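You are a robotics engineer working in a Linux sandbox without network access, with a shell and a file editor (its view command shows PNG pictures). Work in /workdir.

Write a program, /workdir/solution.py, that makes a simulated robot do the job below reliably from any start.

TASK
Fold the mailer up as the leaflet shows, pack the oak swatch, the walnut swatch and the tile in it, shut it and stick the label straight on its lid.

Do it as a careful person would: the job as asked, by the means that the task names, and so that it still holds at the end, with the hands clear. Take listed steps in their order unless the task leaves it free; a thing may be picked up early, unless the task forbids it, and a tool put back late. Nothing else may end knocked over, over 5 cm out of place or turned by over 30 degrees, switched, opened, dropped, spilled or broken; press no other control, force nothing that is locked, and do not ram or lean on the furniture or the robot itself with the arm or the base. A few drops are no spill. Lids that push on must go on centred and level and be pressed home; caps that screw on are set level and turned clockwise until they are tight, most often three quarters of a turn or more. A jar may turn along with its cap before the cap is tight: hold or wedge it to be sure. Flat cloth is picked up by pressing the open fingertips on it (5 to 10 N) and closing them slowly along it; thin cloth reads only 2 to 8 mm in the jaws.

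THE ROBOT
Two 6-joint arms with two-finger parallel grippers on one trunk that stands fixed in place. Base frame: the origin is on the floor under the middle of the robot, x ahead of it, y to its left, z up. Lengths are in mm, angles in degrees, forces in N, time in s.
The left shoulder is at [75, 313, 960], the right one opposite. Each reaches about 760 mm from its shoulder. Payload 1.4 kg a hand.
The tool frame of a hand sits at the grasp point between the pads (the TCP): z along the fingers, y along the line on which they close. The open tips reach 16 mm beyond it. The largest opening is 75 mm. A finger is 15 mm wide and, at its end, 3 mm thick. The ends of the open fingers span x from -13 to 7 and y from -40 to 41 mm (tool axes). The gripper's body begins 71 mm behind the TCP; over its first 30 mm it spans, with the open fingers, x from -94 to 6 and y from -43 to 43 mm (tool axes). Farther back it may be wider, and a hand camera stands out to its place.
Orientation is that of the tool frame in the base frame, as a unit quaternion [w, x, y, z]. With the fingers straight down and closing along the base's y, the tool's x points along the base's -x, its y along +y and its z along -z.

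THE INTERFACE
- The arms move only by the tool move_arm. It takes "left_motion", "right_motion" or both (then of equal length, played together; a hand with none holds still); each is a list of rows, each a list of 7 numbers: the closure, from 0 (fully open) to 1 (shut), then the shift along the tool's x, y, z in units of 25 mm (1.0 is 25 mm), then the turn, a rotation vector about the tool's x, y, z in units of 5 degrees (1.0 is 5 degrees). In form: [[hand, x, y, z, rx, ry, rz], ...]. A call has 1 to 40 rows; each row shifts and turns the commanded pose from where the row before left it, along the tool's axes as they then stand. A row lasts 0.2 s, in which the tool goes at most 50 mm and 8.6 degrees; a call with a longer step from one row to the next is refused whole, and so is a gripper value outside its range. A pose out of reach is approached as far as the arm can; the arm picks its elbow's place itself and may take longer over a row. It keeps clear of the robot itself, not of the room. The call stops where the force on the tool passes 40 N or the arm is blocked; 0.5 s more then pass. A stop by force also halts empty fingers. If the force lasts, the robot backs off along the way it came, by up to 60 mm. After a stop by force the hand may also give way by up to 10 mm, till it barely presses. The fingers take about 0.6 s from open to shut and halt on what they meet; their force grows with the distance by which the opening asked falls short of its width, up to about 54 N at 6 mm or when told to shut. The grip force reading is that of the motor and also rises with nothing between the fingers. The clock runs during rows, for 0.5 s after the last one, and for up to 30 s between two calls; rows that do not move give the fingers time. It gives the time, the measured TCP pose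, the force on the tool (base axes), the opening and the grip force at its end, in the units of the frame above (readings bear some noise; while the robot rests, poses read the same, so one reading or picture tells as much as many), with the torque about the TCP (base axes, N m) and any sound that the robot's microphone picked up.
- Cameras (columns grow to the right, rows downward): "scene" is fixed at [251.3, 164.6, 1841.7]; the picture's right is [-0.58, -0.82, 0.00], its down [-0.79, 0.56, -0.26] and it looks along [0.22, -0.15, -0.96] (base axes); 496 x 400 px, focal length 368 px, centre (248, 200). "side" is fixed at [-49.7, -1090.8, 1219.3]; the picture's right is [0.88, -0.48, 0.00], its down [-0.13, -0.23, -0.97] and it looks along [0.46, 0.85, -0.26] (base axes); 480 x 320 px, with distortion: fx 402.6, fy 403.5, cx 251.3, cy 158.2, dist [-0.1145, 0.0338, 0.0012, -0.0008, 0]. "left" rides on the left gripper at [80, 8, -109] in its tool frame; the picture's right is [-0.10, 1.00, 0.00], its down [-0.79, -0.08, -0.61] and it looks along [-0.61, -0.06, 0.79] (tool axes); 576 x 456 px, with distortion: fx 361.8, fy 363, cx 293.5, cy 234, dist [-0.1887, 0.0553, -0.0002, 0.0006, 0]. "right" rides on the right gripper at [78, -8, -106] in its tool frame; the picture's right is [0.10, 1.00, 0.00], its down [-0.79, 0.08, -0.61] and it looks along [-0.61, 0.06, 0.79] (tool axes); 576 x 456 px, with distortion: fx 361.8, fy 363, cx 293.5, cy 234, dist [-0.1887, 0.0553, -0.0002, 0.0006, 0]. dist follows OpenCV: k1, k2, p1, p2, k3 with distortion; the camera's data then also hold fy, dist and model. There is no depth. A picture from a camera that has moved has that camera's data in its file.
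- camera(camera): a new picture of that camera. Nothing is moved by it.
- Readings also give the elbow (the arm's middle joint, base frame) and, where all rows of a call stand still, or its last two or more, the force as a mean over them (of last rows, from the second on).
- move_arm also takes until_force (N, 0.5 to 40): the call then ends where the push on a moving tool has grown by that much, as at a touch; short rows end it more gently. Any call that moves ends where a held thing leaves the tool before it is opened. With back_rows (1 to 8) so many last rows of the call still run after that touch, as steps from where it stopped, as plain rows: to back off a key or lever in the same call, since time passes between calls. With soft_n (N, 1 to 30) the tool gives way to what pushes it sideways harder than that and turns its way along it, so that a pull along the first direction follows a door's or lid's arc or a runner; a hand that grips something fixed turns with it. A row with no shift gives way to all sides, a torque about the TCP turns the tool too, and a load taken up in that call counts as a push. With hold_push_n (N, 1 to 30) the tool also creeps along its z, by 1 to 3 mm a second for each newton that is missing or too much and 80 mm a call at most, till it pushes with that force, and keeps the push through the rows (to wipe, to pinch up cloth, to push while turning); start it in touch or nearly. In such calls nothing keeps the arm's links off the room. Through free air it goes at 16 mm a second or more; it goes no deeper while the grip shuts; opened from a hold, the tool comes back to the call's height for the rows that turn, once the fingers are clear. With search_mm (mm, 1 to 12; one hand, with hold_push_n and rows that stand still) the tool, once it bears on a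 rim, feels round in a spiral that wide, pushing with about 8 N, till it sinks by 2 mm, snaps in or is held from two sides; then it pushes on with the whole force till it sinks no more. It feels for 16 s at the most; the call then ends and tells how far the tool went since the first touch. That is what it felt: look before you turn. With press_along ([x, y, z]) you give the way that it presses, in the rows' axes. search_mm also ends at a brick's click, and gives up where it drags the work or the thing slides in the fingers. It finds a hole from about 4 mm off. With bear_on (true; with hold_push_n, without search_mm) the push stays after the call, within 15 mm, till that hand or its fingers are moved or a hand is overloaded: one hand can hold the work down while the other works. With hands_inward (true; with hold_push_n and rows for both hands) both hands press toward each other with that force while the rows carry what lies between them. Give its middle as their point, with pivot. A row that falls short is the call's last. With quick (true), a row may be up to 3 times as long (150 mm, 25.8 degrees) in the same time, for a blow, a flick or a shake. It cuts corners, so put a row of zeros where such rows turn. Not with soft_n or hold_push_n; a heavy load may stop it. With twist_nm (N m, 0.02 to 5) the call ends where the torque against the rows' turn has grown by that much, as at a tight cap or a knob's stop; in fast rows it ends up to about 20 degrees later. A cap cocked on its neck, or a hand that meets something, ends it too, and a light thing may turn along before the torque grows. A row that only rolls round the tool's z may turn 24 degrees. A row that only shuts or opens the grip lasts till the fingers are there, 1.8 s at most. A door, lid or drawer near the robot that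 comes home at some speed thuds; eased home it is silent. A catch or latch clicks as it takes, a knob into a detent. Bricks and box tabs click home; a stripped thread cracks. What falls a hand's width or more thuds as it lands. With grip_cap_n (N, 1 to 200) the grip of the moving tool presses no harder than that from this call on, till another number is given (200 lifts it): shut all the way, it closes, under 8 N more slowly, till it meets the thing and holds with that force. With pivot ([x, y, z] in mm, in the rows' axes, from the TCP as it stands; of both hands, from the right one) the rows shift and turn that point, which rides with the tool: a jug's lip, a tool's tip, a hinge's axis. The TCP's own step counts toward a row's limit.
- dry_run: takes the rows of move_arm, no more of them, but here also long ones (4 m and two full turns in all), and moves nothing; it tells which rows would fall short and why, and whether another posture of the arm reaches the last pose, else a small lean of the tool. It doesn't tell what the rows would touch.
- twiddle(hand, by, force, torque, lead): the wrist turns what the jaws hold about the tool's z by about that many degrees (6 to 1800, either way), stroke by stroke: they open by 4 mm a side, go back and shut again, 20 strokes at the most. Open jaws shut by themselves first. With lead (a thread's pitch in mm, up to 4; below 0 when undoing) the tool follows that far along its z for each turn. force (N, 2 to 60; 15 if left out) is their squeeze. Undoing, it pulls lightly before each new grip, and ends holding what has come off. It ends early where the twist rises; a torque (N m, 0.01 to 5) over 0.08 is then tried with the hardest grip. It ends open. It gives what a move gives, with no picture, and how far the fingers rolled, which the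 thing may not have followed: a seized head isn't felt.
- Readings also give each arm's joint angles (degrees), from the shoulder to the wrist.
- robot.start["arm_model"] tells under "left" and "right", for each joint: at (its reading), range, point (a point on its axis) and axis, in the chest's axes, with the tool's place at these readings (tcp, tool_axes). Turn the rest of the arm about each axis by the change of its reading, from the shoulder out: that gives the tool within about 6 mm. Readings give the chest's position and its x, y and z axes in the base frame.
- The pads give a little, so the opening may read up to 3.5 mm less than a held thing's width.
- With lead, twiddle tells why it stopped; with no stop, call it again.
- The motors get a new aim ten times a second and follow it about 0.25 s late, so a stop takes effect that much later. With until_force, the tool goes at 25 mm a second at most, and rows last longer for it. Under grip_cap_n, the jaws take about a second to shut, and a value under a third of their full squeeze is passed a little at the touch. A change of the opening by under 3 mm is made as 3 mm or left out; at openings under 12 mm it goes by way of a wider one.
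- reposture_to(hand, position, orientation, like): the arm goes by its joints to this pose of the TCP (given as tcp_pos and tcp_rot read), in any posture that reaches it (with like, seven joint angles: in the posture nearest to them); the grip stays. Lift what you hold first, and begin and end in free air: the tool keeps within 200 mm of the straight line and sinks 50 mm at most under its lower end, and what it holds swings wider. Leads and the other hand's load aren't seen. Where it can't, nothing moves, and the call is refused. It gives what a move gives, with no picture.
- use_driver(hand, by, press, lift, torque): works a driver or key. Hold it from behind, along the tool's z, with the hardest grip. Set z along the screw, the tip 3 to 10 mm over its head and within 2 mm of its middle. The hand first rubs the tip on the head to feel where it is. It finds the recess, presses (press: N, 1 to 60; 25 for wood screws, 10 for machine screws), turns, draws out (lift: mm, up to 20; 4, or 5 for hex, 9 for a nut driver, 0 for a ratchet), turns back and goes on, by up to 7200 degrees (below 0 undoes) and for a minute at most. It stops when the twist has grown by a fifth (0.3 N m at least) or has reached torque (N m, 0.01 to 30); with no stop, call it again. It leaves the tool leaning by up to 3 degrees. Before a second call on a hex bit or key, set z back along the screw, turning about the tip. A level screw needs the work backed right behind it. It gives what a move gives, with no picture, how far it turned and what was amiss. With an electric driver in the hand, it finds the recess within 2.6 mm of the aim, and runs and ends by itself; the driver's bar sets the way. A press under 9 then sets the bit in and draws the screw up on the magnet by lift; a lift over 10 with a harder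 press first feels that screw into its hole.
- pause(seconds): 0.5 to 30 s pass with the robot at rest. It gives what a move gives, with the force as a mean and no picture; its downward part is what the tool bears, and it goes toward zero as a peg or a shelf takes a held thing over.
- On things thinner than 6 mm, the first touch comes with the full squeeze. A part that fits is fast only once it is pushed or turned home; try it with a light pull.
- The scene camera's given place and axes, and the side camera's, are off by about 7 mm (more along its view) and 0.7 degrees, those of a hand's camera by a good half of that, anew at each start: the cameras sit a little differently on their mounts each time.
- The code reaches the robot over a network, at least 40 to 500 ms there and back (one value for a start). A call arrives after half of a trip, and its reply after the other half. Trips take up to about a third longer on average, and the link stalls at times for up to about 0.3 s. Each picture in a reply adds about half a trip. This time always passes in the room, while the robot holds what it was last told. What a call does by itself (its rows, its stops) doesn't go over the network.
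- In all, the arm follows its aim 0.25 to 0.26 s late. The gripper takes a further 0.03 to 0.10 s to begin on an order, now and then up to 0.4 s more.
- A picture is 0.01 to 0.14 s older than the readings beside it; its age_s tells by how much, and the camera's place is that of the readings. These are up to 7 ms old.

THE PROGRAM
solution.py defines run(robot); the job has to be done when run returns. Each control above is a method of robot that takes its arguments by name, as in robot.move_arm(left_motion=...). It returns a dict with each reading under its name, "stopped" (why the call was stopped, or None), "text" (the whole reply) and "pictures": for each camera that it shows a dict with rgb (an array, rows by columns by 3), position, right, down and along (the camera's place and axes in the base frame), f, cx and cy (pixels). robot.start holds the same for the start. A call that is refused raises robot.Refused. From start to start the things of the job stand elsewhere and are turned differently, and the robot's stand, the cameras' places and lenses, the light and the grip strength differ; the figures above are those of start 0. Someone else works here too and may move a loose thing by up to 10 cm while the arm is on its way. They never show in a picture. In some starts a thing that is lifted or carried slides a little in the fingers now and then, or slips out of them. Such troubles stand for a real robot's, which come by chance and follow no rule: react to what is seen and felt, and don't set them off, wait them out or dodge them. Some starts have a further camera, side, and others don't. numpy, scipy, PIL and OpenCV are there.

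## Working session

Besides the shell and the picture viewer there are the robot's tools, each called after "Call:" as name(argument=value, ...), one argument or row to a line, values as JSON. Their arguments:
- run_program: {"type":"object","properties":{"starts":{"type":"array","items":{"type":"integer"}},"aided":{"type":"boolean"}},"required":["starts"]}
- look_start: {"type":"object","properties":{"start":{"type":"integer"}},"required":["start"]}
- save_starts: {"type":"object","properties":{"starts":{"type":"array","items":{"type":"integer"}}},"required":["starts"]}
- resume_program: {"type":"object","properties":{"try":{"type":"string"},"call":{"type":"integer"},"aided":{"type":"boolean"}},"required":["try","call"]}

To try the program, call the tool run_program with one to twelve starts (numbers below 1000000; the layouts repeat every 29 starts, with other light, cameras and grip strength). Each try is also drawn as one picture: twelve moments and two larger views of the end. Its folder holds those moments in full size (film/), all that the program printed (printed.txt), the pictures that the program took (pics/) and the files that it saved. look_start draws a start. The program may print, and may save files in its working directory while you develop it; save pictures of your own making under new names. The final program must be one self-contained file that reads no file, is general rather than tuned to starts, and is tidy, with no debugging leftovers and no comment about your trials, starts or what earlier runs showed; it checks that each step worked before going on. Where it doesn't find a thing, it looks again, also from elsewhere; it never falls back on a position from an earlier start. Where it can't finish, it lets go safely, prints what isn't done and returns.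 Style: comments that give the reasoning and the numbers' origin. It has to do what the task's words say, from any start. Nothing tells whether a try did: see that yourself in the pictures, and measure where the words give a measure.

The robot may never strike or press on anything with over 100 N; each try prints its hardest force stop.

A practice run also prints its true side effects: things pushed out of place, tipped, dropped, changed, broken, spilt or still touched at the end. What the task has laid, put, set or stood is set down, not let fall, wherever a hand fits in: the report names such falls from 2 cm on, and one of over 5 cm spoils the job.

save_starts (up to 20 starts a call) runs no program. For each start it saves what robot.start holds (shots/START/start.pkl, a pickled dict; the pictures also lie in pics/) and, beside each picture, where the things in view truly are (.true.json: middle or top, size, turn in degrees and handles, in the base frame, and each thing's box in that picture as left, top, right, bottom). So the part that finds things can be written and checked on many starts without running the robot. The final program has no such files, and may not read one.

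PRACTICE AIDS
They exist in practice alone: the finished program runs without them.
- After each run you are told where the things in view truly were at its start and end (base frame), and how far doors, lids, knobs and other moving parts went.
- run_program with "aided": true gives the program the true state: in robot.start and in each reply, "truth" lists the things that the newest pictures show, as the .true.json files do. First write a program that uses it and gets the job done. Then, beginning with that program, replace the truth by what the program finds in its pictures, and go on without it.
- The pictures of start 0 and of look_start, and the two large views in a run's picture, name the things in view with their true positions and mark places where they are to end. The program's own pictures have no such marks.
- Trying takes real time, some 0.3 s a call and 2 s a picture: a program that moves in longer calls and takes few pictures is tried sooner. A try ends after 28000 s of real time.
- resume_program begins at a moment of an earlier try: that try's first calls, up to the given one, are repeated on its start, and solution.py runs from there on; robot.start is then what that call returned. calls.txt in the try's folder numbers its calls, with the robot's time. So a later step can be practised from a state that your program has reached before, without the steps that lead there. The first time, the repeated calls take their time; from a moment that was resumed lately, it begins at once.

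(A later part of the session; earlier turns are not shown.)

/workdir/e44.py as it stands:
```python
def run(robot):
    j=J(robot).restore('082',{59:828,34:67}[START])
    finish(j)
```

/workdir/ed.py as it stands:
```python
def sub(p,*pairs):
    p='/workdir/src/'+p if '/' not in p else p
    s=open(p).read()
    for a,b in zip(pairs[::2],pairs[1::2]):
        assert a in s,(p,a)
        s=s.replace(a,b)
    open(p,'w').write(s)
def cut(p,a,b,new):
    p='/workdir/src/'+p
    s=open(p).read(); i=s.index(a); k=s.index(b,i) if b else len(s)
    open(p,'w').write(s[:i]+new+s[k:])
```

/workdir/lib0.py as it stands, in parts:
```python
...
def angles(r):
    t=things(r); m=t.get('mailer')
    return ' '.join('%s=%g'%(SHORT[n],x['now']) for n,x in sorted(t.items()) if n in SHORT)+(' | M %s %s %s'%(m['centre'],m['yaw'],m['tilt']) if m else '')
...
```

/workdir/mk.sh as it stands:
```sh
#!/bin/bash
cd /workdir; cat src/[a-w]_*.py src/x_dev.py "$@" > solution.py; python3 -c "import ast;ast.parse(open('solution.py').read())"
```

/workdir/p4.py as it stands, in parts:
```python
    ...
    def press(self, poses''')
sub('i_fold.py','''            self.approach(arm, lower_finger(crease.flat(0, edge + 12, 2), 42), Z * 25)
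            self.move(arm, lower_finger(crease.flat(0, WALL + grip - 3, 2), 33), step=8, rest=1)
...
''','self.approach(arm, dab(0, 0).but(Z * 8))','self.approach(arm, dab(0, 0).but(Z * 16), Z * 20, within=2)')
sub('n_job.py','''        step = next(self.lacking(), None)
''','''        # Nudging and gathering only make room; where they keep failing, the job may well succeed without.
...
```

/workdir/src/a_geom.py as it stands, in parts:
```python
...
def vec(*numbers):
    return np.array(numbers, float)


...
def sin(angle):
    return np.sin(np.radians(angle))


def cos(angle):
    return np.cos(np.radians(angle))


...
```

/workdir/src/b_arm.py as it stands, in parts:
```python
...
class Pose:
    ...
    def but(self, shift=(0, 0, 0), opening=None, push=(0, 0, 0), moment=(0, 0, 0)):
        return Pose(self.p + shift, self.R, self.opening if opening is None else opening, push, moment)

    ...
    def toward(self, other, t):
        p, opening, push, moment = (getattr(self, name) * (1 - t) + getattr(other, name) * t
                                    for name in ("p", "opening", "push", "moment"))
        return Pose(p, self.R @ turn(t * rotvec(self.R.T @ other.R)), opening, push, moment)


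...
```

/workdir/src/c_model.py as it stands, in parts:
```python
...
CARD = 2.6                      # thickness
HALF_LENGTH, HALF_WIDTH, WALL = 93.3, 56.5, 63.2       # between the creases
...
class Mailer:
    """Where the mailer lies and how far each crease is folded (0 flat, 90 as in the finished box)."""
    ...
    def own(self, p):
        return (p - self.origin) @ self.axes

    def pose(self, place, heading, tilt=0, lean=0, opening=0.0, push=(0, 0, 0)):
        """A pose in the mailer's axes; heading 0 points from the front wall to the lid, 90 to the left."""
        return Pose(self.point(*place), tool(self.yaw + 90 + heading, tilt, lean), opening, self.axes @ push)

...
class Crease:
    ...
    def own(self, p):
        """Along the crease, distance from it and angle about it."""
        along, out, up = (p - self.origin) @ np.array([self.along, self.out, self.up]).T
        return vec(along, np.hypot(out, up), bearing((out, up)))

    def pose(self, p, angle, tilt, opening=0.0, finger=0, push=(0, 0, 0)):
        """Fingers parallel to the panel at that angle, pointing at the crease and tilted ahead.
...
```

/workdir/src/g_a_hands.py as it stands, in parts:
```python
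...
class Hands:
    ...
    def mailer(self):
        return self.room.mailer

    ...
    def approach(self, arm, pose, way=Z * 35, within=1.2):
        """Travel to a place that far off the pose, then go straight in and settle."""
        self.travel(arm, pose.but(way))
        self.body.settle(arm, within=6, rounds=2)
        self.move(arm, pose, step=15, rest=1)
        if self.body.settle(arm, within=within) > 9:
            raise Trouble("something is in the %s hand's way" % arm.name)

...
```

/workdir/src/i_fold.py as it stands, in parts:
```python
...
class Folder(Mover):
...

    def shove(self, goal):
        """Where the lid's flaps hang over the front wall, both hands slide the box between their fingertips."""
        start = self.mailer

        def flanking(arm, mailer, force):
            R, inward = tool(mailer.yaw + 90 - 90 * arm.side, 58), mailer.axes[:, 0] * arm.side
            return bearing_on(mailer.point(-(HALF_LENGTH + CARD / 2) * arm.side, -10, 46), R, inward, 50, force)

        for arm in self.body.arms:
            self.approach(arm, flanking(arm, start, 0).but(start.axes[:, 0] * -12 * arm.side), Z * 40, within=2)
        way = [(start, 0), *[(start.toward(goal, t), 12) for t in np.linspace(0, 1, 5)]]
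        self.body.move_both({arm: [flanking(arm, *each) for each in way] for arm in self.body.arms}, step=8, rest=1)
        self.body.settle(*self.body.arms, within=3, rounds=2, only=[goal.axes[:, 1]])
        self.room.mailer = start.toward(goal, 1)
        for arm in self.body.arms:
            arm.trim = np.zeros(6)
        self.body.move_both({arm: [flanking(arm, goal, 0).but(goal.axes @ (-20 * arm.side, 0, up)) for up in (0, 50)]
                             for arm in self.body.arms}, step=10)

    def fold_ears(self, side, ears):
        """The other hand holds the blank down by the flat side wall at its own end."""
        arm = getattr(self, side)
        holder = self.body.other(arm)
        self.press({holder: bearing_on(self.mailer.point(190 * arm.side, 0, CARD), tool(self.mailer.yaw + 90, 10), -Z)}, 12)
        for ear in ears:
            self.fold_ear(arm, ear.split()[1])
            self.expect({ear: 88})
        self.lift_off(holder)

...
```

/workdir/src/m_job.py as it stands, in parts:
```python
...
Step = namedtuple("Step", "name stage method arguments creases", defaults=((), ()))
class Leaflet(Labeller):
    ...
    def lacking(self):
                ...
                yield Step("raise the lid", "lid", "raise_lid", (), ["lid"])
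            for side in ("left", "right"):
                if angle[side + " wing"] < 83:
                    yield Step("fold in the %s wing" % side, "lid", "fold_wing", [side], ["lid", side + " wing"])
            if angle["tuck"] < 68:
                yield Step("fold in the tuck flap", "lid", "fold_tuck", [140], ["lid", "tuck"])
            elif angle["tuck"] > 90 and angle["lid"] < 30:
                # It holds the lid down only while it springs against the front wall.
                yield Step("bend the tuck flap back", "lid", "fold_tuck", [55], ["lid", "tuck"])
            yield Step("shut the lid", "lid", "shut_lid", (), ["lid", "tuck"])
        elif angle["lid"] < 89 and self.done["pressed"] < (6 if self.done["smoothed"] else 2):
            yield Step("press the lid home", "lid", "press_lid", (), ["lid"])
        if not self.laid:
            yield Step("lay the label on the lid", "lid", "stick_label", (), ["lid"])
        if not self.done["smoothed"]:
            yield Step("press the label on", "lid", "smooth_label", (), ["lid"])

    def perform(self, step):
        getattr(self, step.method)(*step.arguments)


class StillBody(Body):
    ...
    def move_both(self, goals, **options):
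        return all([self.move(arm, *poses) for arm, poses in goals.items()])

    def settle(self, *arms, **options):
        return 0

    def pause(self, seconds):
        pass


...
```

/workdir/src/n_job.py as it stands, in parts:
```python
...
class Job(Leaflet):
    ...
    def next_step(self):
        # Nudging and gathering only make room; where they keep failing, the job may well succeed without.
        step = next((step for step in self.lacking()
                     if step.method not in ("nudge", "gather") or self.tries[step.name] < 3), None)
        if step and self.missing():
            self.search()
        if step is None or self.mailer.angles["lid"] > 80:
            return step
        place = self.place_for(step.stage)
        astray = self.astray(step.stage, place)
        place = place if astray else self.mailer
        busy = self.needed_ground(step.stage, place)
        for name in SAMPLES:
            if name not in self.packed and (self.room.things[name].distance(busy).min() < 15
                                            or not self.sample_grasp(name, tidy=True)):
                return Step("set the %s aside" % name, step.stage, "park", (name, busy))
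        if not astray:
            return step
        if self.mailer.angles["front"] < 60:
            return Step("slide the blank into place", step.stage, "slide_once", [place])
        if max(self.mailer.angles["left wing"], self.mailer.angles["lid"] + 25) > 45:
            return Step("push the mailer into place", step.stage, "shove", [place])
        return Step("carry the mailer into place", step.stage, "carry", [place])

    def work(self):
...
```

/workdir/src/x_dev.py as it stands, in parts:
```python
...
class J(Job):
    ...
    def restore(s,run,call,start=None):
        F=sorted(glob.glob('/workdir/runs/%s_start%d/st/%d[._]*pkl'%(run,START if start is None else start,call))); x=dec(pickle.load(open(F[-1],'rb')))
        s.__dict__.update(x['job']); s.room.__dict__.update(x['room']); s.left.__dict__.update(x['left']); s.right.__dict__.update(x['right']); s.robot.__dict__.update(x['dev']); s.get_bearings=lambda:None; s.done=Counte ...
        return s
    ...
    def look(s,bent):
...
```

```bash
cd /workdir; cat ed.py; cat src/g_a_hands.py; cat lg5.sh; cat lg3.sh
```

```text
def sub(p,*pairs):
    p='/workdir/src/'+p if '/' not in p else p
    s=open(p).read()
    for a,b in zip(pairs[::2],pairs[1::2]):
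        assert a in s,(p,a)
        s=s.replace(a,b)
    open(p,'w').write(s)
def cut(p,a,b,new):
    p='/workdir/src/'+p
    s=open(p).read(); i=s.index(a); k=s.index(b,i) if b else len(s)
    open(p,'w').write(s[:i]+new+s[k:])

# ---------------------------------------------------------------- what the hands do

PRESS = 18          # N on the card: enough for friction to hold it, and well short of the 40 N stop
FRICTION = .55      # of card on the table
KEPT = .595         # the share of a bend that a crease keeps ...
CREEP = 7           # ... once it has been held for so many seconds
STARTED = 11        # degrees at which a fingertip gets under a flap


def crease_moment(name, angle):
    """N mm that hold a crease at that angle: all of the first 12 degrees is spring, and 40 % of the rest."""
    length = np.ptp(np.array(PANELS[name][3]) @ np.abs(PANELS[name][2][::-1]))
    return np.sign(angle) * length * .02 * min(abs(angle), 7 + .4 * abs(angle))


def reaching(arm, p, least=0):
    """The tilt that a hand facing away from its shoulder needs to get down at p."""
    return float(np.clip((arm.outward(p)[1] - 420) / 4.4, least, 38))


class Hands:
    """The strokes that the job is made of."""

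    def __init__(self, robot):
        self.robot = robot
        self.body = Body(robot)
        self.left, self.right = self.body.arms
        self.room = Room(self.body)
        self.packed = {}        # name: Box, in the mailer's axes, of each sample that lies in it
        self.done = Counter()   # how often the steps that leave little to be seen have been done
        self.taken_from = None  # the grasp in which the left hand took the sample that it holds
        self.label_grip = None  # how the right hand holds the label

    @property
    def mailer(self):
        return self.room.mailer

    def expect(self, angles):
        self.room.mailer = self.mailer.folded(angles)

    def move(self, arm, *poses, **options):
        if not self.body.move(arm, *poses, **options):
            raise Trouble("the %s hand was stopped: %s" % (arm.name, self.body.reply["stopped"]))

    def dwell(self):
        self.body.pause(CREEP)

    def travel(self, arm, pose):
        self.room.travel(arm, pose)

    def go_home(self, *arms):
        for arm in arms:
            if norm(arm.at().p - arm.home().p) > 30:
                self.travel(arm, arm.home())

    def approach(self, arm, pose, way=Z * 35, within=1.2):
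        """Travel to a place that far off the pose, then go straight in and settle."""
        self.travel(arm, pose.but(way))
        self.body.settle(arm, within=6, rounds=2)
        self.move(arm, pose, step=15, rest=1)
        if self.body.settle(arm, within=within) > 9:
            raise Trouble("something is in the %s hand's way" % arm.name)

    def feel_table(self, arm, pose):
        """Touch the table at the pose, and return by how much it lies higher than reckoned.

        A fingertip that rubs on it as it slides forward digs in like a chisel, so millimetres count."""
        self.approach(arm, pose.but(Z * 6), Z * 22, within=2)
        self.move(arm, pose.but(push=-Z * 6), step=3, rest=2)
        return Z * np.clip((arm.at().p - pose.p)[2], -2, 5)

    def press(self, poses, force=PRESS):
        """Set fingertips down and press. The push is aimed for only once they are down."""
        for arm, pose in poses.items():
            self.travel(arm, pose.but(Z * 35))
        self.body.move_both({arm: [pose.but(Z * 6)] for arm, pose in poses.items()}, step=15, rest=1)
        self.body.settle(*poses, within=2.5, rounds=2)
        self.body.move_both({arm: [pose.but(push=-Z * 3), pose.but(push=-Z * force)]
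                             for arm, pose in poses.items()}, step=4, rest=1)

    def lift_off(self, *arms, height=40):
        """Ease the push, then rise from where the fingertips are."""
        here = {arm: Pose(arm.at().p, arm.goal.R, arm.goal.opening) for arm in arms}
        for arm in arms:
            arm.trim = np.zeros(6)
        self.body.move_both({arm: [pose, pose.but(Z * 12), pose.but(Z * height)] for arm, pose in here.items()},
                            step=15)

    def set_down(self, pose, opening, push=3):
        """Lower what the left hand holds until the ground bears it, and let go."""
        arm = self.left
        self.move(arm, pose.but(Z * 22, 0), step=15, rest=1)
        self.body.settle(arm)
        self.move(arm, pose.but(Z * 4, 0), pose.but(opening=0, push=-Z * push), step=6, rest=1)
        if (arm.at().p - pose.p)[2] > 5:
            # Caught on a neighbour's edge: sideways it slips off that, and shoves the neighbour aside.
            self.move(arm, *[pose.but(pose.R[:, 1] * aside, 0, -Z * 3) for aside in (10, -10, 0)], step=4, rest=1)
        self.move(arm, arm.goal.but(), arm.goal.but(opening=opening), rest=2)
        self.taken_from = None

    def start_flap(self, name):
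        """Raise a flat flap's edge far enough to get a fingertip under it.

        One fingertip stands on the card behind the crease and the other pad squeezes the flap's edge.
        Rocking about the first bends the crease by 34 degrees, of which 13 stay."""
        arm, crease = self.left, Crease(self.mailer, name)
        pivot = crease.flat(-22, flap_depth(name) + 4.5 - FULL_OPENING, CARD / 2)
        # The less the hand tilts, the more of the pad's end is down beside the card's edge.
        tilt = next((tilt for tilt in (2, 6, 10, 15)
                     if self.room.margin(arm, [crease.pose(pivot + Z * 40, 88, tilt, 75, 1)]) > 12), 20)

        def span(angle, width, opening, force, share=1.0):
            pose = crease.pose(pivot, angle, tilt, width, 1, -Z * force)
            return pose.but(opening=opening, push=pose.push, moment=share * pose.moment)

        self.approach(arm, span(88, 75, 75, 0).but(Z * 6))
        self.move(arm, span(88, 75, 75, 3, .5), span(88, 75, 75, 20, .7), step=4, rest=1)
        free = span(128, 68, 75, 0)
        self.body.move(arm, span(88, 73, 50, 20, .7), span(88, 71, 50, 21, .7), span(88, 70, 50, 22, .7),
                       span(105, 69, 50, 22), span(128, 68, 50, 22), span(128.5, 68, 50, 20), span(128, 68, 75, 18),
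                       free, grip_cap_n=14)
        self.move(arm, free.but(Z * 30), grip_cap_n=200)
        self.expect({name: 14})
#!/bin/bash
# only the steps with something flagged
./lg4.sh $1 | python3 -c "
import sys,re
for l in sys.stdin:
    if l.startswith('== 0') and ';' not in l: print(l.strip(),end=': '); continue
    P=[p.strip() for p in l.split(';')]; seen=set(); out=[]
    for p in P:
        name=re.sub(r'^#\d+ ','',p); name=' '.join(w for w in name.split()[:3] if not re.search(r'[=<\[\d]',w))
        rep=name in seen and name not in('slide','carry') and not name.startswith('set'); seen.add(name)
        p=re.sub(r'<(til|oak|wal|tuck)[-+\[][^>]*>','',p); q=re.sub(r'<([owt]\[[^]]*\] ?)+>','',p)
        if rep or '<' in q and 'laid' not in q or 'laid' in q and 'press label' in q or 'FAILED' in q or 'DONE' in q or 'slip [' in q or 'home' in q or re.search(r'F\d+[lr]',q): out.append(re.sub(r' +',' ',q)[:150])
    print('; '.join(out))
"
#!/bin/bash
# lg3.sh run from to : log lines between calls
python3 - "$@" <<'PY'
import re,sys,glob
d=sorted(glob.glob('/workdir/runs/'+sys.argv[1]+'*'),key=len)[0]; a,b=int(sys.argv[2]),int(sys.argv[3]); n=0; last={}; lm=None
for l in open(d+'/log.txt'):
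    l=re.sub(r'-0([] ])',r'0\1',re.sub(r'\.( |\])',r'\1',re.sub(r' +',' ',re.sub(r'\[ +','[',l.rstrip()))))
    m=re.search(r'#(\d+)',l); n=int(m.group(1)) if m else n
    if '|' in l:
        h,m=l.rsplit('|',1); A=dict(re.findall(r' (\w+)[=~](-?\d+)',h)); h=re.sub(r' \w+[=~]-?\d+','',h)
        ch=['%s=%s'%(k,A.get(k,'0')) for k in dict.fromkeys(list(A)+list(last)) if abs(int(A.get(k,0))-int(last.get(k,0)))>=2]
        for c in ch: k,v=c.split('='); last[k]=v
        l=h.strip()+' '+' '.join(ch)+(' |'+m if m!=lm else ''); lm=m
    if a<=n<=b and 'saved' not in l: print(l[:170])
PY
```

```bash
cd /workdir; cat src/k_shut.py src/j_pack.py
```

```text
# ---------------------------------------------------------------- shutting



class Shutter(Packer):
    """The leaflet's steps 6 and 7."""

    def raise_lid(self):
        """The left hand holds the box; a right finger behind the wing draws the lid up, and past upright."""
        mailer, arm = self.mailer, self.right
        hinge = Crease(mailer, "lid", -1)

        def behind(lid, clear=0.0):
            return hinge.pose(hinge.polar(WING_HINGE + 18, 78, lid, -CARD / 2 - clear), max(lid, 0), 40, 60, -1)

        lid = mailer.angles["lid"]
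        self.grip_wall(self.left)
        self.move(self.left, self.left.goal.but(push=-Z * 6))
        start = behind(lid).but(-hinge.up * (12 - 25 * sin(min(lid, 0))))
        self.approach(arm, start, -start.R[:, 2] * 45, within=2)
        self.move(arm, *[behind(angle) for angle in np.linspace(lid + 10, 20, 7)], step=8, rest=1)
        self.dwell()
        self.move(arm, behind(0, 12), behind(0, 12).back(50), step=12)
        self.let_go(self.left)
        self.expect({"lid": -3})

    def hold_lid(self, arm):
        """Pinch lid and tuck flap as one from above, hold them upright and press the box down by them."""
        hinge = Crease(self.mailer, "lid", arm.side)

        def holding(lid, opening=0.0):
            return hinge.pose(hinge.polar(-38 * arm.side, 93, lid), max(lid, 0), 35, opening)

        lid = self.mailer.angles["lid"]
        start = holding(lid, 60)
        self.approach(arm, start, -start.R[:, 2] * 100, within=2)
        self.move(arm, holding(lid, 10), holding(0), step=6, rest=2)
        self.move(arm, holding(0).but(push=-Z * 10), rest=1)
        self.body.settle(arm, only=(X, Y))

    def fold_wing(self, side, to=157):
        """With the lid held upright, shut fingers push the wing round its crease."""
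        mailer, arm, name = self.mailer.folded({"lid": 0}), getattr(self, side), side + " wing"
        s, crease, holder = -arm.side, Crease(mailer, name), self.body.other(arm)

        def finger(angle, effort=0.0, clear=0.0):
            R = tool(mailer.yaw + 90 + s * np.interp(angle, (60, 150), (90, 22)), 56)
            return bearing_on(crease.polar(LID_HINGE + 66, 42, angle, -CARD / 2 - clear), R, crease.radial(angle + 90), 0,
                              effort * crease_moment(name, angle) / 42)

        self.hold_lid(holder)
        first = mailer.angles[name]
        start = finger(first, 0, 22)
        self.approach(arm, start, -start.R[:, 2] * 30, within=2)
        self.move(arm, *[finger(angle, .6) for angle in np.linspace(first + 5, to - 4, 12)], step=8, rest=1)
        self.move(arm, finger(to, .6), rest=1)
        self.body.settle(arm, only=[crease.radial(to + 90)], within=.8)
        self.dwell()
        arm.trim = np.zeros(6)
        self.move(arm, *[finger(angle) for angle in np.linspace(to - 10, 85, 5)], finger(85, 0, 25), step=10)
        self.let_go(holder, 40, -holder.goal.R[:, 2] * 100)
        self.expect({name: KEPT * to, "lid": -2})

    def fold_tuck(self, to):
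        """Pinch the tuck flap at its free edge and turn it, while the lid leans back to keep it level or rising."""
        mailer, arm = self.mailer, self.left

        def holding(angle, lid, opening=0.0, effort=0.0):
            crease = Crease(mailer.folded({"lid": lid}), "tuck")
            pose = crease.pose(crease.polar(-32, 26, angle), angle, 10, opening)
            moment = effort * crease_moment("tuck", angle)
            push = (effort * crease_moment("lid", lid) - moment) / (TUCK_HINGE - LID_HINGE) * crease.up
            return pose.but(push=push - 2 * effort * crease.out,
                            moment=moment * crease.axis + np.cross(crease.flat(-32, 0) - pose.p, push))

        self.hold_rim()
        first, lid = mailer.angles["tuck"], mailer.angles["lid"]
        begin = np.clip(first, 18 - lid, 78 - lid)
        start = Pose(holding(first, lid, 44).p, holding(begin, lid).R, 44)
        self.approach(arm, start, -start.R[:, 2] * 45, within=2)
        self.move(arm, start.but(opening=0), rest=2)
        way = np.linspace((begin, lid), (to, min(86 - to, 0)), 13)[1:]
        self.move(arm, *[holding(*angles, 0, to > first) for angles in way], step=8, rest=1)
        self.body.settle(arm, within=2, rounds=2)
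        self.dwell()
        self.move(arm, *[holding(*angles) for angles in np.linspace(way[-1], (80, 6), 7)[1:]], step=10, rest=1)
        self.let_go(arm, 24, -arm.goal.R[:, 2] * 50)
        self.lift_off(self.right)
        self.expect({"tuck": 82, "lid": -3})

    def hold_rim(self):
        """The right hand holds the box down by the top of its side wall, leaning well away from the lid."""
        mailer, arm = self.mailer, self.right
        pose = bearing_on(mailer.point(86.5, -30, 66), tool(mailer.yaw + 160, 62), -Z)
        self.approach(arm, pose.but(Z * 5), within=1)
        self.move(arm, pose.but(push=-Z * 3), pose.but(push=-Z * 10 - mailer.axes[:, 0]), step=4, rest=1)

    def shut_lid(self):
        """The rear finger pushes the lid down; the front finger holds the tuck flap in till it is behind the wall."""
        mailer, arm, depth = self.mailer, self.left, 33
        hinge = Crease(mailer, "lid")

        def pushing(lid, lean=0, opening=FULL_OPENING, force=1.2, radius=TUCK_HINGE - LID_HINGE - depth):
            return hinge.pose(hinge.polar(-15, radius, lid, -CARD / 2), lean, 22, opening, -1,
                              force * hinge.radial(lid + 90))

        def tucking(lid, tuck):
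            """Both fingertips at the same depth down either side of the crease. The pads give by some 7 mm."""
            half = 90 - tuck / 2
            pose = pushing(lid, lid - half, 2 * depth * sin(half) + CARD * cos(half))
            return pose.but(opening=pose.opening - 7 * (tuck - 85) / 50, push=pose.push)

        def lowering(lid, force=1.2):
            """High on the lid until the tuck flap's edge, which would jam on the front pad, has passed under it."""
            return pushing(lid, force=force, radius=np.interp(lid, (36, 48), (96, 78)))

        lid = mailer.angles["lid"]
        self.approach(arm, lowering(lid - 6, 0), Z * 45, within=2)
        if lid < TUCKED:
            self.move(arm, *[lowering(angle) for angle in np.linspace(min(lid + 12, 48), 48, 7)], step=8, rest=1)
            self.body.settle(arm, within=1.5, rounds=2)
            self.move(arm, tucking(48, 85), step=5, rest=3, grip_cap_n=20)
            self.move(arm, *[tucking(47, tuck) for tuck in (95, 105, 115, 127)], step=4, rest=2)
            self.move(arm, *[tucking(angle, 127) for angle in (54, 61, 68)], step=4, rest=2)
            self.move(arm, pushing(70, 30, 38, 2.5), pushing(72, 15, 50, 3), pushing(74, 5, 62, 3), step=3, rest=1)
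        self.move(arm, pushing(82, 0, 70, 3), pushing(90, 0, 75, 3), step=6, rest=1, grip_cap_n=200)
        self.move(arm, pushing(90, force=10), rest=2)
        self.dwell()
        self.lift_off(arm, height=70)
        self.expect({"lid": 90, "tuck": 90})

    def press_lid(self):
        """Friction alone holds it down, and it may come up a little as a finger leaves it; then try another spot."""
        u, v = ((0, -40), (50, -40), (-50, -40), (0, -15))[self.done["pressed"] % 4]
        self.press({self.left: bearing_on(self.mailer.point(u, v, LID_TOP + 2), tool(self.mailer.yaw + 60, 24), -Z)}, 12)
        self.dwell()
        self.lift_off(self.left)
        self.done["pressed"] += 1
        self.expect({"lid": 90})

# ---------------------------------------------------------------- packing

# The samples lie side by side, clear of the wings and the tuck flap. The hand is too broad to set one
# down beside a wall, so the two light ones are set down nearer the middle and nudged outward.
PACKED_V, SET_DOWN_U, OUTERMOST_U = 5.0, 18.0, 73.5
WING_U = 76.0       # a wing that is bent in by 95 degrees comes down this far from the middle


class Packer(Folder):
    def free_side(self):
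        """Where the next swatch goes (-1: left)."""
        return -np.sign(sum(box.centre[0] for box in self.packed.values()) or 1)

    def pack(self, name):
        arm, box, mailer = self.left, self.room.things[name], self.mailer
        grasp = self.sample_grasp(name, tidy=True)
        self.take_sample(name, grasp)
        held = arm.at()
        side = self.free_side() * (name != "tile")
        swivel = wrap(mailer.yaw + 180 - bearing(grasp.R[:, 1]))
        spot = vec(side * SET_DOWN_U, PACKED_V, CARD + SAMPLE[2] / 2)
        down = grasp.swung(box.centre, Z * swivel).but(mailer.point(*spot) - box.centre + Z * (held.p - grasp.p)[2], 0)
        self.move(arm, grasp.but(Z * 40, 0))
        self.check_held(name)
        self.approach(arm, down.but(Z * 85), Z * 15, within=2)
        self.check_held(name)
        # Between its neighbours there is room for the very tips only: they stay 6 mm higher.
        self.set_down(down.but(Z * 6 * (not side)), 48, 3 * abs(side))
        self.packed[name] = Box(spot, SAMPLE, turn(Z * 90))
        self.move(arm, down.but(Z * 26, 48), step=12)
        if side:
            self.nudge(name)
        else:
            self.move(arm, arm.goal.but(Z * 85), step=20)

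    def nudge(self, name):
        """Push a swatch outward with the back of the shut fingers, which is broad enough to keep it square."""
        arm, box = self.left, self.packed[name]
        side, half = np.sign(box.centre[0] or 1), np.abs(box.axes[0]) @ box.half

        def pusher(edge, w):
            """Against the swatch when its inner edge is that far out."""
            return self.mailer.pose((side * (edge - 5), np.clip(box.centre[1] - 5, -10, 5), w), -side * 4, 22)

        start, to = abs(box.centre[0]) - half, OUTERMOST_U - 2 * half
        if self.mailer.own(arm.at().p)[2] > WALL:
            self.approach(arm, pusher(start, 85), Z * 15, within=2)
        self.move(arm, pusher(start + 10, 30), pusher(start - 7, 30), pusher(start - 7, 9), step=12, rest=1)
        self.body.settle(arm, within=1.5)
        self.move(arm, pusher(to - 3, 9), step=5, rest=1)
        self.move(arm, pusher(to, 9), rest=1)
        self.body.settle(arm, within=1)
        self.move(arm, pusher(to - 15, 12), step=8)
        self.move(arm, arm.goal.but(Z * 85), step=20)
        self.packed[name] = Box(vec(side * (to + half), *box.centre[1:]), SAMPLE, box.axes)
        self.done[name + " nudged"] += 1

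    def gather(self, sides):
        """The fingers that set the tile down spread the swatches to where the wings will come down."""
        arm = self.left
        for side in sides:
            def tips(u, w):
                """Leaning by the fingers' taper, the tips get right into the corner; there they are 6 mm thick."""
                R = tool(self.mailer.yaw + 90, 26, -28 * side)
                return bearing_on(self.mailer.point(side * u, PACKED_V, w), R, -Z)

            self.approach(arm, tips(76, 30), Z * 60, within=1.5)
            self.move(arm, tips(82, 24), rest=1)
            self.body.settle(arm, rounds=1)
            self.move(arm, tips(82, 9), step=4, rest=1)
            self.move(arm, tips(75.5, 9), step=4, rest=1)
            self.body.settle(arm, rounds=3)
            self.move(arm, tips(76, 30), tips(60, 95), step=15)
        self.done["gathered"] += 1
```

```bash
cd /workdir; python3 - <<'E'
from ed import *
cut('i_fold.py','    def shove(self, goal):','    def fold_ears(','''    def shove(self, goal):
        """Where the lid's flaps hang over the front wall, each hand's open jaws push a front corner of the box."""
        start, skew, opening = self.mailer, 25, 50
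        goal = Mailer(goal.origin + max(-start.own(goal.origin)[1], 0) * start.axes[:, 1], goal.yaw, start.angles)

        def at_corner(arm, mailer, clear=0.0):
            """One finger lies on the side wall and one on the front wall; their backs have too little friction."""
            corner = vec(-HALF_LENGTH * arm.side, -HALF_WIDTH, 36)
            between = corner + opening / 2 * vec(sin(skew) * arm.side, cos(skew), 0)
            heading = -(90 - skew) * arm.side
            back = 7 * vec(-sin(heading), cos(heading), 0) + (CARD / 2 + clear) * vec(arm.side, 1, 0)
            return mailer.pose(between - back, heading, 58, 0, opening)

        for arm in self.body.arms:
            self.approach(arm, at_corner(arm, start, 14), Z * 40, within=2)
        places = [start.toward(goal, t) for t in np.linspace(0, 1, 5)]
        self.body.move_both({arm: [at_corner(arm, place, -2) for place in places] for arm in self.body.arms},
                            step=8, rest=1)
        self.body.settle(*self.body.arms, within=3, rounds=2, only=[goal.axes[:, 1]])
        self.room.mailer = goal
        for arm in self.body.arms:
            arm.trim = np.zeros(6)
        self.body.move_both({arm: [at_corner(arm, goal, 20).but(Z * up) for up in (0, 50)]
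                             for arm in self.body.arms}, step=10)

''')
sub('n_job.py','''        if max(self.mailer.angles["left wing"], self.mailer.angles["lid"] + 25) > 45:
            return Step("push the mailer into place", step.stage, "shove", [place])
        return Step("carry the mailer into place", step.stage, "carry", [place])
''','''        if max(self.mailer.angles["left wing"], self.mailer.angles["lid"] + 25) <= 45:
            return Step("carry the mailer into place", step.stage, "carry", [place])
        shove = Step("push the mailer into place", step.stage, "shove", [place])
        return shove if self.tries[shove.name] < 3 else step
''')
E
./mk.sh e44.py
```

```text
(no output)
```

Call:
resume_program(
  try="082_start59",
  call=828,
  aided=true,
)

```text
start 59: the program ran to its end; ended at 1956 s after 197 calls; force stops 0; side effects: none; picture: runs/088_start59/film.png
truly, at the start (base frame, mm): mailer middle [424.0, -99.0, 741.0], turned -68.0 degrees; oak swatch middle [461.0, 358.0, 748.0], turned -6.0 degrees; mailer inside top [427.0, -98.0, 743.0], turned -68.0 degrees; walnut swatch middle [573.0, 182.0, 748.0], turned -166.0 degrees; tile middle [471.0, 241.0, 748.0], turned 11.0 degrees; label middle [449.0, -402.0, 815.0], turned -83.0 degrees; label feeder middle [496.0, -396.0, 777.0], turned -83.0 degrees; mailer right front ear middle [387.0, -238.0, 741.0], turned to -0.0 degrees (shut 90.0, open 0.0); mailer right inner wall middle [498.0, -278.0, 741.0], turned to 0.0 degrees (shut 90.0, open 0.0); mailer right wall top middle [485.0, -247.0, 741.0], turned to 0.0 degrees (shut 90.0, open 0.0); mailer right outer wall middle [471.0, -215.0, 741.0], turned to -0.0 degrees (shut 90.0, open 0.0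); mailer front wall middle [343.0, -133.0, 741.0], turned to 0.0 degrees (shut 90.0, open 0.0)
truly, at the end (base frame, mm): mailer middle [381.0, 11.0, 741.0], turned -88.0 degrees; walnut swatch middle [390.0, -32.0, 751.0], turned 177.0 degrees; label middle [388.0, -8.0, 821.0], turned -88.0 degrees; mailer left wall top middle [377.0, 101.0, 805.0], turned to 83.9 degrees (shut 90.0, open 0.0); mailer left lid wing middle [373.0, 92.0, 798.0], turned to 92.6 degrees (shut 90.0, open 0.0); mailer left outer wall middle [377.0, 105.0, 773.0], turned to 89.6 degrees (shut 90.0, open 0.0); mailer right wall top middle [384.0, -79.0, 805.0], turned to 83.3 degrees (shut 90.0, open 0.0); mailer left inner wall middle [377.0, 97.0, 774.0], turned to 95.4 degrees (shut 90.0, open 0.0); mailer right lid wing middle [380.0, -70.0, 798.0], turned to 92.7 degrees (shut 90.0, open 0.0); label feeder middle [496.0, -396.0, 777.0], turned -83.0 degrees; mailer right outer wall middle [384.0, -82.0, 773.0], turned to 89.6 degrees (shut 90.0, open 0.0); mailer right inner wall middle [384.0, -75.0, 774.0], turned to 96.0 degrees (shut 90.0, open 0.0); mailer lid middle [383.0, 11.0, 820.0], turned to 72.5 degrees (shut 90.0, open 0.0); mailer tuck flap middle [329.0, 9.0, 808.0], turned to 102.3 degrees (shut 90.0, open 0.0); mailer front wall middle [324.0, 9.0, 773.0], turned to 89.4 degrees (shut 90.0, open 0.0); mailer back wall middle [437.0, 13.0, 773.0], turned to 91.0 degrees (shut 90.0, open 0.0)
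truly, parts that move: mailer right front ear turns from 90 (shut) to 0 (open) degrees: -0 at the start, -0 to 89.5 on the way, 89.5 at the end; mailer right inner wall turns from 90 (shut) to 0 (open) degrees: 0 at the start, 0 to 96.3 on the way, 96 at the end; mailer right wall top turns from 90 (shut) to 0 (open) degrees: 0 at the start, 0 to 83.3 on the way, 83.3 at the end; mailer right outer wall turns from 90 (shut) to 0 (open) degrees: -0 at the start, -0 to 90.4 on the way, 89.6 at the end; mailer front wall turns from 90 (shut) to 0 (open) degrees: 0 at the start, 0 to 90.4 on the way, 89.4 at the end; mailer left lid wing turns from 90 (shut) to 0 (open) degrees: 94.2 at the start, 92.6 to 94.2 on the way, 92.6 at the end; mailer right lid wing turns from 90 (shut) to 0 (open) degrees: 92.9 at the start, 92.7 to 92.9 on the way, 92.7 at the end; mailer left wall top turns from 90 (shut) to 0 (open) degrees: 84 at the start, 83.9 to 84 on the way, 83.9 at the end
```

```bash
cd /workdir; ./lg3.sh 088_start59 828 900 | cut -c1-150 | head -60; ./lg4.sh 088 | cut -c1-1500
```

```text
>> #828 push the mailer into place
#830 settled l [-104 -52 75] e[1 0 -1] F[0 1 -1] o50 F=90 B=90 RFe=90 LFe=90 RBe=90 LBe=90 Ro=90 Lo=90 Rt=83 Lt=84 Ri=96 Li=95 lid=8 tuck=97 Rw=93 Lw=
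#831 approach l [-105 -52 35] e[-1 0 -1] F[1 -1 -1] o50 
#831 settled l [-105 -52 35] e[-1 0 -1] F[1 -1 -1] o50 
#832 settled r [105 -50 76] e[1 2 0] F[0 1 1] o50 
#833 approach r [106 -53 35] e[2 0 -1] F[0 0 1] o50 
#834 settled r [103 -52 37] e[-1 0 1] F[2 0 1] o50 
#835 shove l [-95 -2 35] e[0 -5 -1] F[-1 -3 4] o50 r [80 1 36] e[-2 -2 0] F[0 -1 1] o50  | 394 11 741 y-88 t0
#837 settled l [-95 2 34] e[0 -1 -2] F[0 -1 1] o50 r [80 1 36] e[-2 -2 0] F[0 -2 1] o50  | 397 11 741 y-90 t0
#838 shove l [-112 -62 84] e[-1 -4 -2] F[1 0 -3] o50 r [112 -58 84] e[1 0 -2] F[-1 0 -2] o50 
look shove Rt=90 Ri=90 Lt=90 Li=90 Lw=96 | 386 15 0 y271 off [-0.3 -1.6] 0.2
>> #849 bend the tuck flap back
#851 settled r [80 -27 113] e[-3 1 1] F[-1 0 0] o0 Rt=83 Lt=84 Ri=96 Li=95 Lw=94 | 397 11 741 y-90 t0
#852 approach r [83 -28 79] e[-1 1 2] F[-1 -1 0] o0 
#854 settled r [84 -29 77] e[0 0 0] F[0 0 0] o0 
#855 hold_rim r [82 -29 77] e[-1 0 4] F[0 1 10] o0 
#856 settled l [-32 -27 174] e[1 0 -1] F[-1 -1 0] o44 
#857 approach l [-26 11 163] e[-1 -4 -2] F[0 -1 0] o44 
#858 settled l [-25 16 166] e[0 0 0] F[0 0 1] o44 
#859 fold_tuck l [-24 19 179] e[1 3 14] F[0 0 2] o2 lid=4 tuck=76 | 397 11 741 y-89 t0
#860 fold_tuck l [-26 39 191] e[-1 4 1] F[-1 0 -1] o2 lid=-4 tuck=60
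#862 settled l [-26 35 192] e[-1 1 2] F[5 2 1] o2 lid=-2 tuck=57 | 396 12 741 y-90 t0
#864 fold_tuck l [-24 20 178] e[1 2 2] F[1 0 2] o2 lid=3 tuck=82
#865 let_go l [-25 19 178] e[-1 -1 0] F[-1 0 0] o24 
#866 let_go l [-33 -30 178] e[1 0 -4] F[1 1 -2] o24 
#867 lift_off r [81 -33 113] e[0 -3 -2] F[0 0 -4] o0 
look fold_tuck tuck=84 Rt=90 Ri=90 Lt=90 Li=90 Lw=96 | 386 16 0 y270 off [-0.4 0 ] -0.7
>> #878 shut the lid
#880 settled l [-7 24 203] e[2 -3 -5] F[-1 -2 -1] o75 Rt=83 Lt=84 Ri=96 Li=95 tuck=82 Lw=94 | 396 12 741 y-90 t0
#881 approach l [-8 24 158] e[1 -3 -5] F[2 2 2] o75 
#884 settled l [-9 27 163] e[-1 0 0] F[0 0 0] o75 
#885 shut_lid l [-9 -35 126] e[-1 3 6] F[2 3 3] o75 lid=40 | 395 12 741 y-90 t0
#887 settled l [-8 -38 119] e[0 0 -1] F[1 3 2] o75 lid=46 | 394 12 741 y-90 t0
#888 shut_lid l [-7 -29 118] e[1 -4 -1] F[-4 -4 0] o49 tuck=97 | 388 12 741 y-88 t0
#889 shut_lid l [-8 -23 110] e[0 -9 -5] F[-4 -3 0] o26 lid=50 tuck=141 | 387 12 741 y-88 t0
#890 shut_lid l [-7 -34 84] e[1 -7 -1] F[-2 -2 4] o26 lid=69
#891 shut_lid l [-8 -49 85] e[1 -1 -2] F[0 0 2] o62 lid=72 tuck=103 | 386 13 741 y-88 t0
#892 shut_lid l [-8 -55 70] e[1 2 2] F[0 -1 4] o73 lid=88 tuck=98 | 385 13 741 y-88 t0
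#893 shut_lid l [-7 -57 66] e[1 0 -2] F[2 1 10] o73 lid=92 | 384 13 741 y-88 t0
#895 lift_off l [-9 -60 131] e[-2 -2 -5] F[0 0 -1] o73 lid=72 tuck=102
look shut_lid tuck=104 Rt=90 Ri=90 Rw=90 Lt=90 Li=90 Lw=90 | 373 19 0 y273 off [-2.9 -13.6] 2.3
== 088_start59
#828 push F=90 B=90 lid=8 tuck=98 RFe=90 RBe=90 Ro=90 Rt=90 Ri=90 Rw=93 LFe=90 LBe=90 Lo=90 Lt=90 Li=90 Lw=96; #849 bend tuck back lid=2 tuck=84; #878 shut lid lid=73 tuck=104 Rw=90 Lw=90 off[-3, -14, 2]; #906 shut lid tuck=100; #926 shut lid lid=92 tuck=85; #947 lay label on lid; == slip [-0.4 -3.1 0 ] 0.6 lid=73 tuck=100 <search ['label']> <FAILED label is nowhere to be seen>; == calls 1025 cpu 104
13:25
```

```bash
cd /workdir; ./lg3.sh 088_start59 905 1030 | grep -E "lid=|tuck=|>>" | sed -E 's/e\[[^]]*\]//' | cut -c1-120 | head -40; cat sl.py | head -30; python3 sl.py 082
```

```text
>> #906 shut the lid
#908 settled l [-9 -56 145]  F[-1 -1 0] o73 Rt=83 Lt=84 Ri=96 Li=95 tuck=102 Rw=93 Lw=93 | 384 13 741 y-88 t0
#912 shut_lid l [-10 -59 67]  F[0 0 2] o73 lid=91 tuck=96 | 384 14 741 y-88 t0
#915 lift_off l [-11 -62 132]  F[0 0 -1] o73 lid=72 tuck=102
look shut_lid tuck=100 Rt=90 Ri=90 Rw=90 Lt=90 Li=90 Lw=90 | 373 19 0 y273 off [-0.1 0.2] -0.0
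>> #926 shut the lid
#928 settled l [-10 -56 144]  F[-1 -1 0] o73 Rt=83 Lt=84 Ri=96 Li=95 tuck=102 Rw=93 Lw=93 | 384 14 741 y-88 t0
#933 shut_lid l [-11 -59 70]  F[0 0 2] o75 lid=89 tuck=96
#934 shut_lid l [-11 -60 66]  F[-1 1 9] o75 lid=91
look shut_lid tuck=85 Rt=90 Ri=90 Rw=90 Lt=90 Li=90 Lw=90 | 373 19 0 y273 off [0.1 0.3] -0.2
>> #947 lay the label on the lid
#948 settled r [457 -2 106]  F[0 0 0] o30 Rt=83 Lt=84 Ri=96 Li=95 tuck=96 Rw=93 Lw=93 | 384 14 741 y-88 t0
#967 settled r [51 -9 97]  F[1 -1 2] o0 lid=72 tuck=102
#968 lay_label r [49 -12 80]  F[1 0 3] o0 lid=82 tuck=97
#972 press l [12 1 70]  F[0 -1 10] o0 lid=91
#975 lift_off l [11 -2 106]  F[1 1 0] o0 lid=72 tuck=102
look stick_label tuck=100 Rt=90 Ri=90 Rw=90 Lt=90 Li=90 Lw=90 | 369 16 0 y273 off [2.2 -4.1] 0.4
import re,sys,glob
for run in sys.argv[1:]:
  for d in sorted(glob.glob('/workdir/runs/%s_start*'%run),key=lambda s:int(s.split('start')[-1])):
    out=[]; cur=None; on=False
    for l in open(d+'/log.txt'):
        m=re.match(r'>> #(\d+) (.*)',l)
        if m:
            on=on or 'shut the lid' in l
            if on: cur=dict(n=m.group(2).replace('the ','').split()[0]+('L' if 'label' in l else ''),t=[],l=[],x=[]); out.append(cur)
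            continue
        if cur and l.startswith('#') and '|' in l:
            A=dict(re.findall(r' (\w+)[=~](-?\d+)',l)); cur['t'].append(int(A.get('tuck',0))); cur['l'].append(int(A.get('lid',0))); cur['x'].append(float(l.rsplit('|',1)[1].split()[0]))
    print(d.split('/')[-1].replace('start',''),' '.join(('%s(t%d>%d>%d l%d dx%d)'%(c['n'],c['t'][0],max(c['t']),c['t'][-1],c['l'][-1],min(c['x'])-c['x'][0]) if c['n']=='shut' else '%s%d'%(c['n'].replace('press','p').replace('layL','y'),c['l'][-1])) for c in out if c['t']))
082_30 shut(t83>142>88 l91 dx-6) y91 pL91
082_31 shut(t83>144>88 l91 dx-7) y91 pL91
082_32 shut(t81>139>88 l91 dx-7) y91 pL91
082_34 
082_57 shut(t82>143>88 l91 dx-11) y91 pL91
082_59 shut(t80>162>97 l8 dx-41)
082_62 shut(t83>138>88 l91 dx-6) y91 pL91
082_65 shut(t84>139>88 l91 dx-4) y91 pL91
082_71 shut(t83>137>88 l91 dx-1) y91 pL91
082_75 shut(t82>143>88 l91 dx-6) y91 pL91
```

```bash
cd /workdir; cat > e45.py <<'E'
def run(robot):
    j=J(robot).restore('088',849)
    j.perform(Step("bend back","lid","fold_tuck",[20],["lid","tuck"])); j.look(["lid","tuck"])
    j.perform(Step("shut the lid", "lid", "shut_lid", (), ["lid", "tuck"])); j.body.pause(10); j.look(["lid","tuck"])
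E
./mk.sh e45.py
```

```text
(no output)
```

Call:
resume_program(
  try="088_start59",
  call=849,
  aided=true,
)

```text
start 59: the program ran to its end; ended at 1715 s after 57 calls; force stops 0; side effects: none; picture: runs/089_start59/film.png
truly, at the start (base frame, mm): mailer middle [424.0, -99.0, 741.0], turned -68.0 degrees; oak swatch middle [461.0, 358.0, 748.0], turned -6.0 degrees; mailer inside top [427.0, -98.0, 743.0], turned -68.0 degrees; walnut swatch middle [573.0, 182.0, 748.0], turned -166.0 degrees; tile middle [471.0, 241.0, 748.0], turned 11.0 degrees; label middle [449.0, -402.0, 815.0], turned -83.0 degrees; label feeder middle [496.0, -396.0, 777.0], turned -83.0 degrees; mailer right front ear middle [387.0, -238.0, 741.0], turned to -0.0 degrees (shut 90.0, open 0.0); mailer right inner wall middle [498.0, -278.0, 741.0], turned to 0.0 degrees (shut 90.0, open 0.0); mailer right wall top middle [485.0, -247.0, 741.0], turned to 0.0 degrees (shut 90.0, open 0.0); mailer right outer wall middle [471.0, -215.0, 741.0], turned to -0.0 degrees (shut 90.0, open 0.0); mailer front wall middle [343.0, -133.0, 741.0], turned to 0.0 degrees (shut 90.0, open 0.0)
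truly, at the end (base frame, mm): mailer middle [383.0, 7.0, 741.0], turned -87.0 degrees; walnut swatch middle [393.0, -38.0, 751.0], turned 178.0 degrees; label middle [449.0, -402.0, 815.0], turned -83.0 degrees; mailer left wall top middle [379.0, 97.0, 805.0], turned to 83.9 degrees (shut 90.0, open 0.0); mailer right wall top middle [387.0, -84.0, 805.0], turned to 83.9 degrees (shut 90.0, open 0.0); mailer left outer wall middle [378.0, 100.0, 773.0], turned to 89.6 degrees (shut 90.0, open 0.0); mailer left front ear middle [347.0, 95.0, 772.0], turned to 89.5 degrees (shut 90.0, open 0.0); mailer left lid wing middle [380.0, 88.0, 779.0], turned to 92.3 degrees (shut 90.0, open 0.0); mailer left inner wall middle [379.0, 93.0, 774.0], turned to 95.4 degrees (shut 90.0, open 0.0); mailer right outer wall middle [387.0, -87.0, 773.0], turned to 89.6 degrees (shut 90.0, open 0.0); label feeder middle [496.0, -396.0, 777.0], turned -83.0 degrees; mailer right inner wall middle [387.0, -80.0, 774.0], turned to 95.4 degrees (shut 90.0, open 0.0); mailer right lid wing middle [388.0, -74.0, 779.0], turned to 92.7 degrees (shut 90.0, open 0.0); mailer lid middle [383.0, 7.0, 802.0], turned to 91.2 degrees (shut 90.0, open 0.0); mailer front wall middle [326.0, 4.0, 773.0], turned to 89.2 degrees (shut 90.0, open 0.0); mailer tuck flap middle [329.0, 4.0, 772.0], turned to 88.4 degrees (shut 90.0, open 0.0)
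truly, parts that move: mailer right front ear turns from 90 (shut) to 0 (open) degrees: -0 at the start, -0 to 90 on the way, 89.5 at the end; mailer right inner wall turns from 90 (shut) to 0 (open) degrees: 0 at the start, 0 to 96.3 on the way, 95.4 at the end; mailer right wall top turns from 90 (shut) to 0 (open) degrees: 0 at the start, 0 to 83.9 on the way, 83.9 at the end; mailer right outer wall turns from 90 (shut) to 0 (open) degrees: -0 at the start, -0 to 90.4 on the way, 89.6 at the end; mailer front wall turns from 90 (shut) to 0 (open) degrees: 0 at the start, 0 to 90.4 on the way, 89.2 at the end; mailer left lid wing turns from 90 (shut) to 0 (open) degrees: 94.2 at the start, 92.3 to 94.2 on the way, 92.3 at the end; mailer right lid wing turns from 90 (shut) to 0 (open) degrees: 92.9 at the start, 92.7 to 92.9 on the way, 92.7 at the end; mailer left wall top turns from 90 (shut) to 0 (open) degrees: 84 at the start, 83.9 to 84 on the way, 83.9 at the end
```

```bash
cd /workdir; ./lg3.sh 089_start59 849 1030 | grep -E "lid=|tuck=|>>" | sed -E 's/e\[[^]]*\]//' | cut -c1-120 | head -40
```

```text
>> #849 bend back
#850 settled r [80 -28 112]  F[0 0 0] o0 F=90 B=90 RFe=90 LFe=90 RBe=90 LBe=90 Ro=90 Lo=90 Rt=83 Lt=84 Ri=96 Li=95 lid=7
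#859 fold_tuck l [-25 19 179]  F[-1 -2 3] o2 lid=4 tuck=76 | 397 11 741 y-89 t0
#860 fold_tuck l [-25 54 203]  F[2 0 1] o2 lid=-5 tuck=27 | 397 12 741 y-90 t0
#862 settled l [-25 51 203]  F[1 1 3] o2 lid=-3 tuck=24
#864 fold_tuck l [-23 23 177]  F[-2 0 3] o2 lid=1 tuck=85 | 396 12 741 y-90 t0
#865 let_go l [-23 21 177]  F[-1 -1 0] o24 tuck=74
#866 let_go l [-30 -27 177]  F[-1 2 1] o24 lid=6 tuck=68
look fold_tuck tuck=70 Rt=90 Ri=90 Lt=90 Li=90 Lw=96 | 387 16 0 y271 off [-0.5 0.3] -0.2
>> #878 shut the lid
#879 settled l [-6 20 207]  F[0 2 1] o75 Rt=84 Lt=84 Ri=95 Li=95 tuck=68 Lw=94 | 396 12 741 y-90 t0
#883 shut_lid l [-11 -37 128]  F[-1 0 3] o75 lid=40 | 395 12 741 y-89 t0
#885 settled l [-10 -39 125]  F[-2 -3 7] o75 lid=42
#886 shut_lid l [-6 -4 132]  F[-1 2 8] o58 lid=21 tuck=110 | 394 8 741 y-88 t0
#887 shut_lid l [-3 -6 114]  F[3 3 2] o38 lid=32 tuck=139 | 389 6 741 y-88 t0
#889 carry_on l [-2 -24 88]  F[1 1 4] o26 r [275 -62 235] e[0 -1 -2] F[0 0 0] o75 lid=61 tuck=150 | 387 5 741 y-88 t0
#890 shut_lid l [-4 -47 79]  F[0 -1 2] o62 lid=77 tuck=101 | 383 7 741 y-87 t0
#891 shut_lid l [-3 -53 66]  F[0 1 4] o74 lid=91 tuck=88 Lw=92
look shut_lid tuck=85 Rt=90 Ri=90 Rw=90 Lt=90 Li=90 Lw=90 | 372 11 0 y273 off [4.3 -14.9] 2.4
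```

```bash
cd /workdir; sed -i 's/"fold_tuck", \[55\]/"fold_tuck", [33]/' src/m_job.py; grep -n '"fold_tuck", \[' src/m_job.py; ./mk.sh; rm -rf bak_1330; cp -r src bak_1330
```

```text
51:                yield Step("fold in the tuck flap", "lid", "fold_tuck", [140], ["lid", "tuck"])
54:                yield Step("bend the tuck flap back", "lid", "fold_tuck", [33], ["lid", "tuck"])
```

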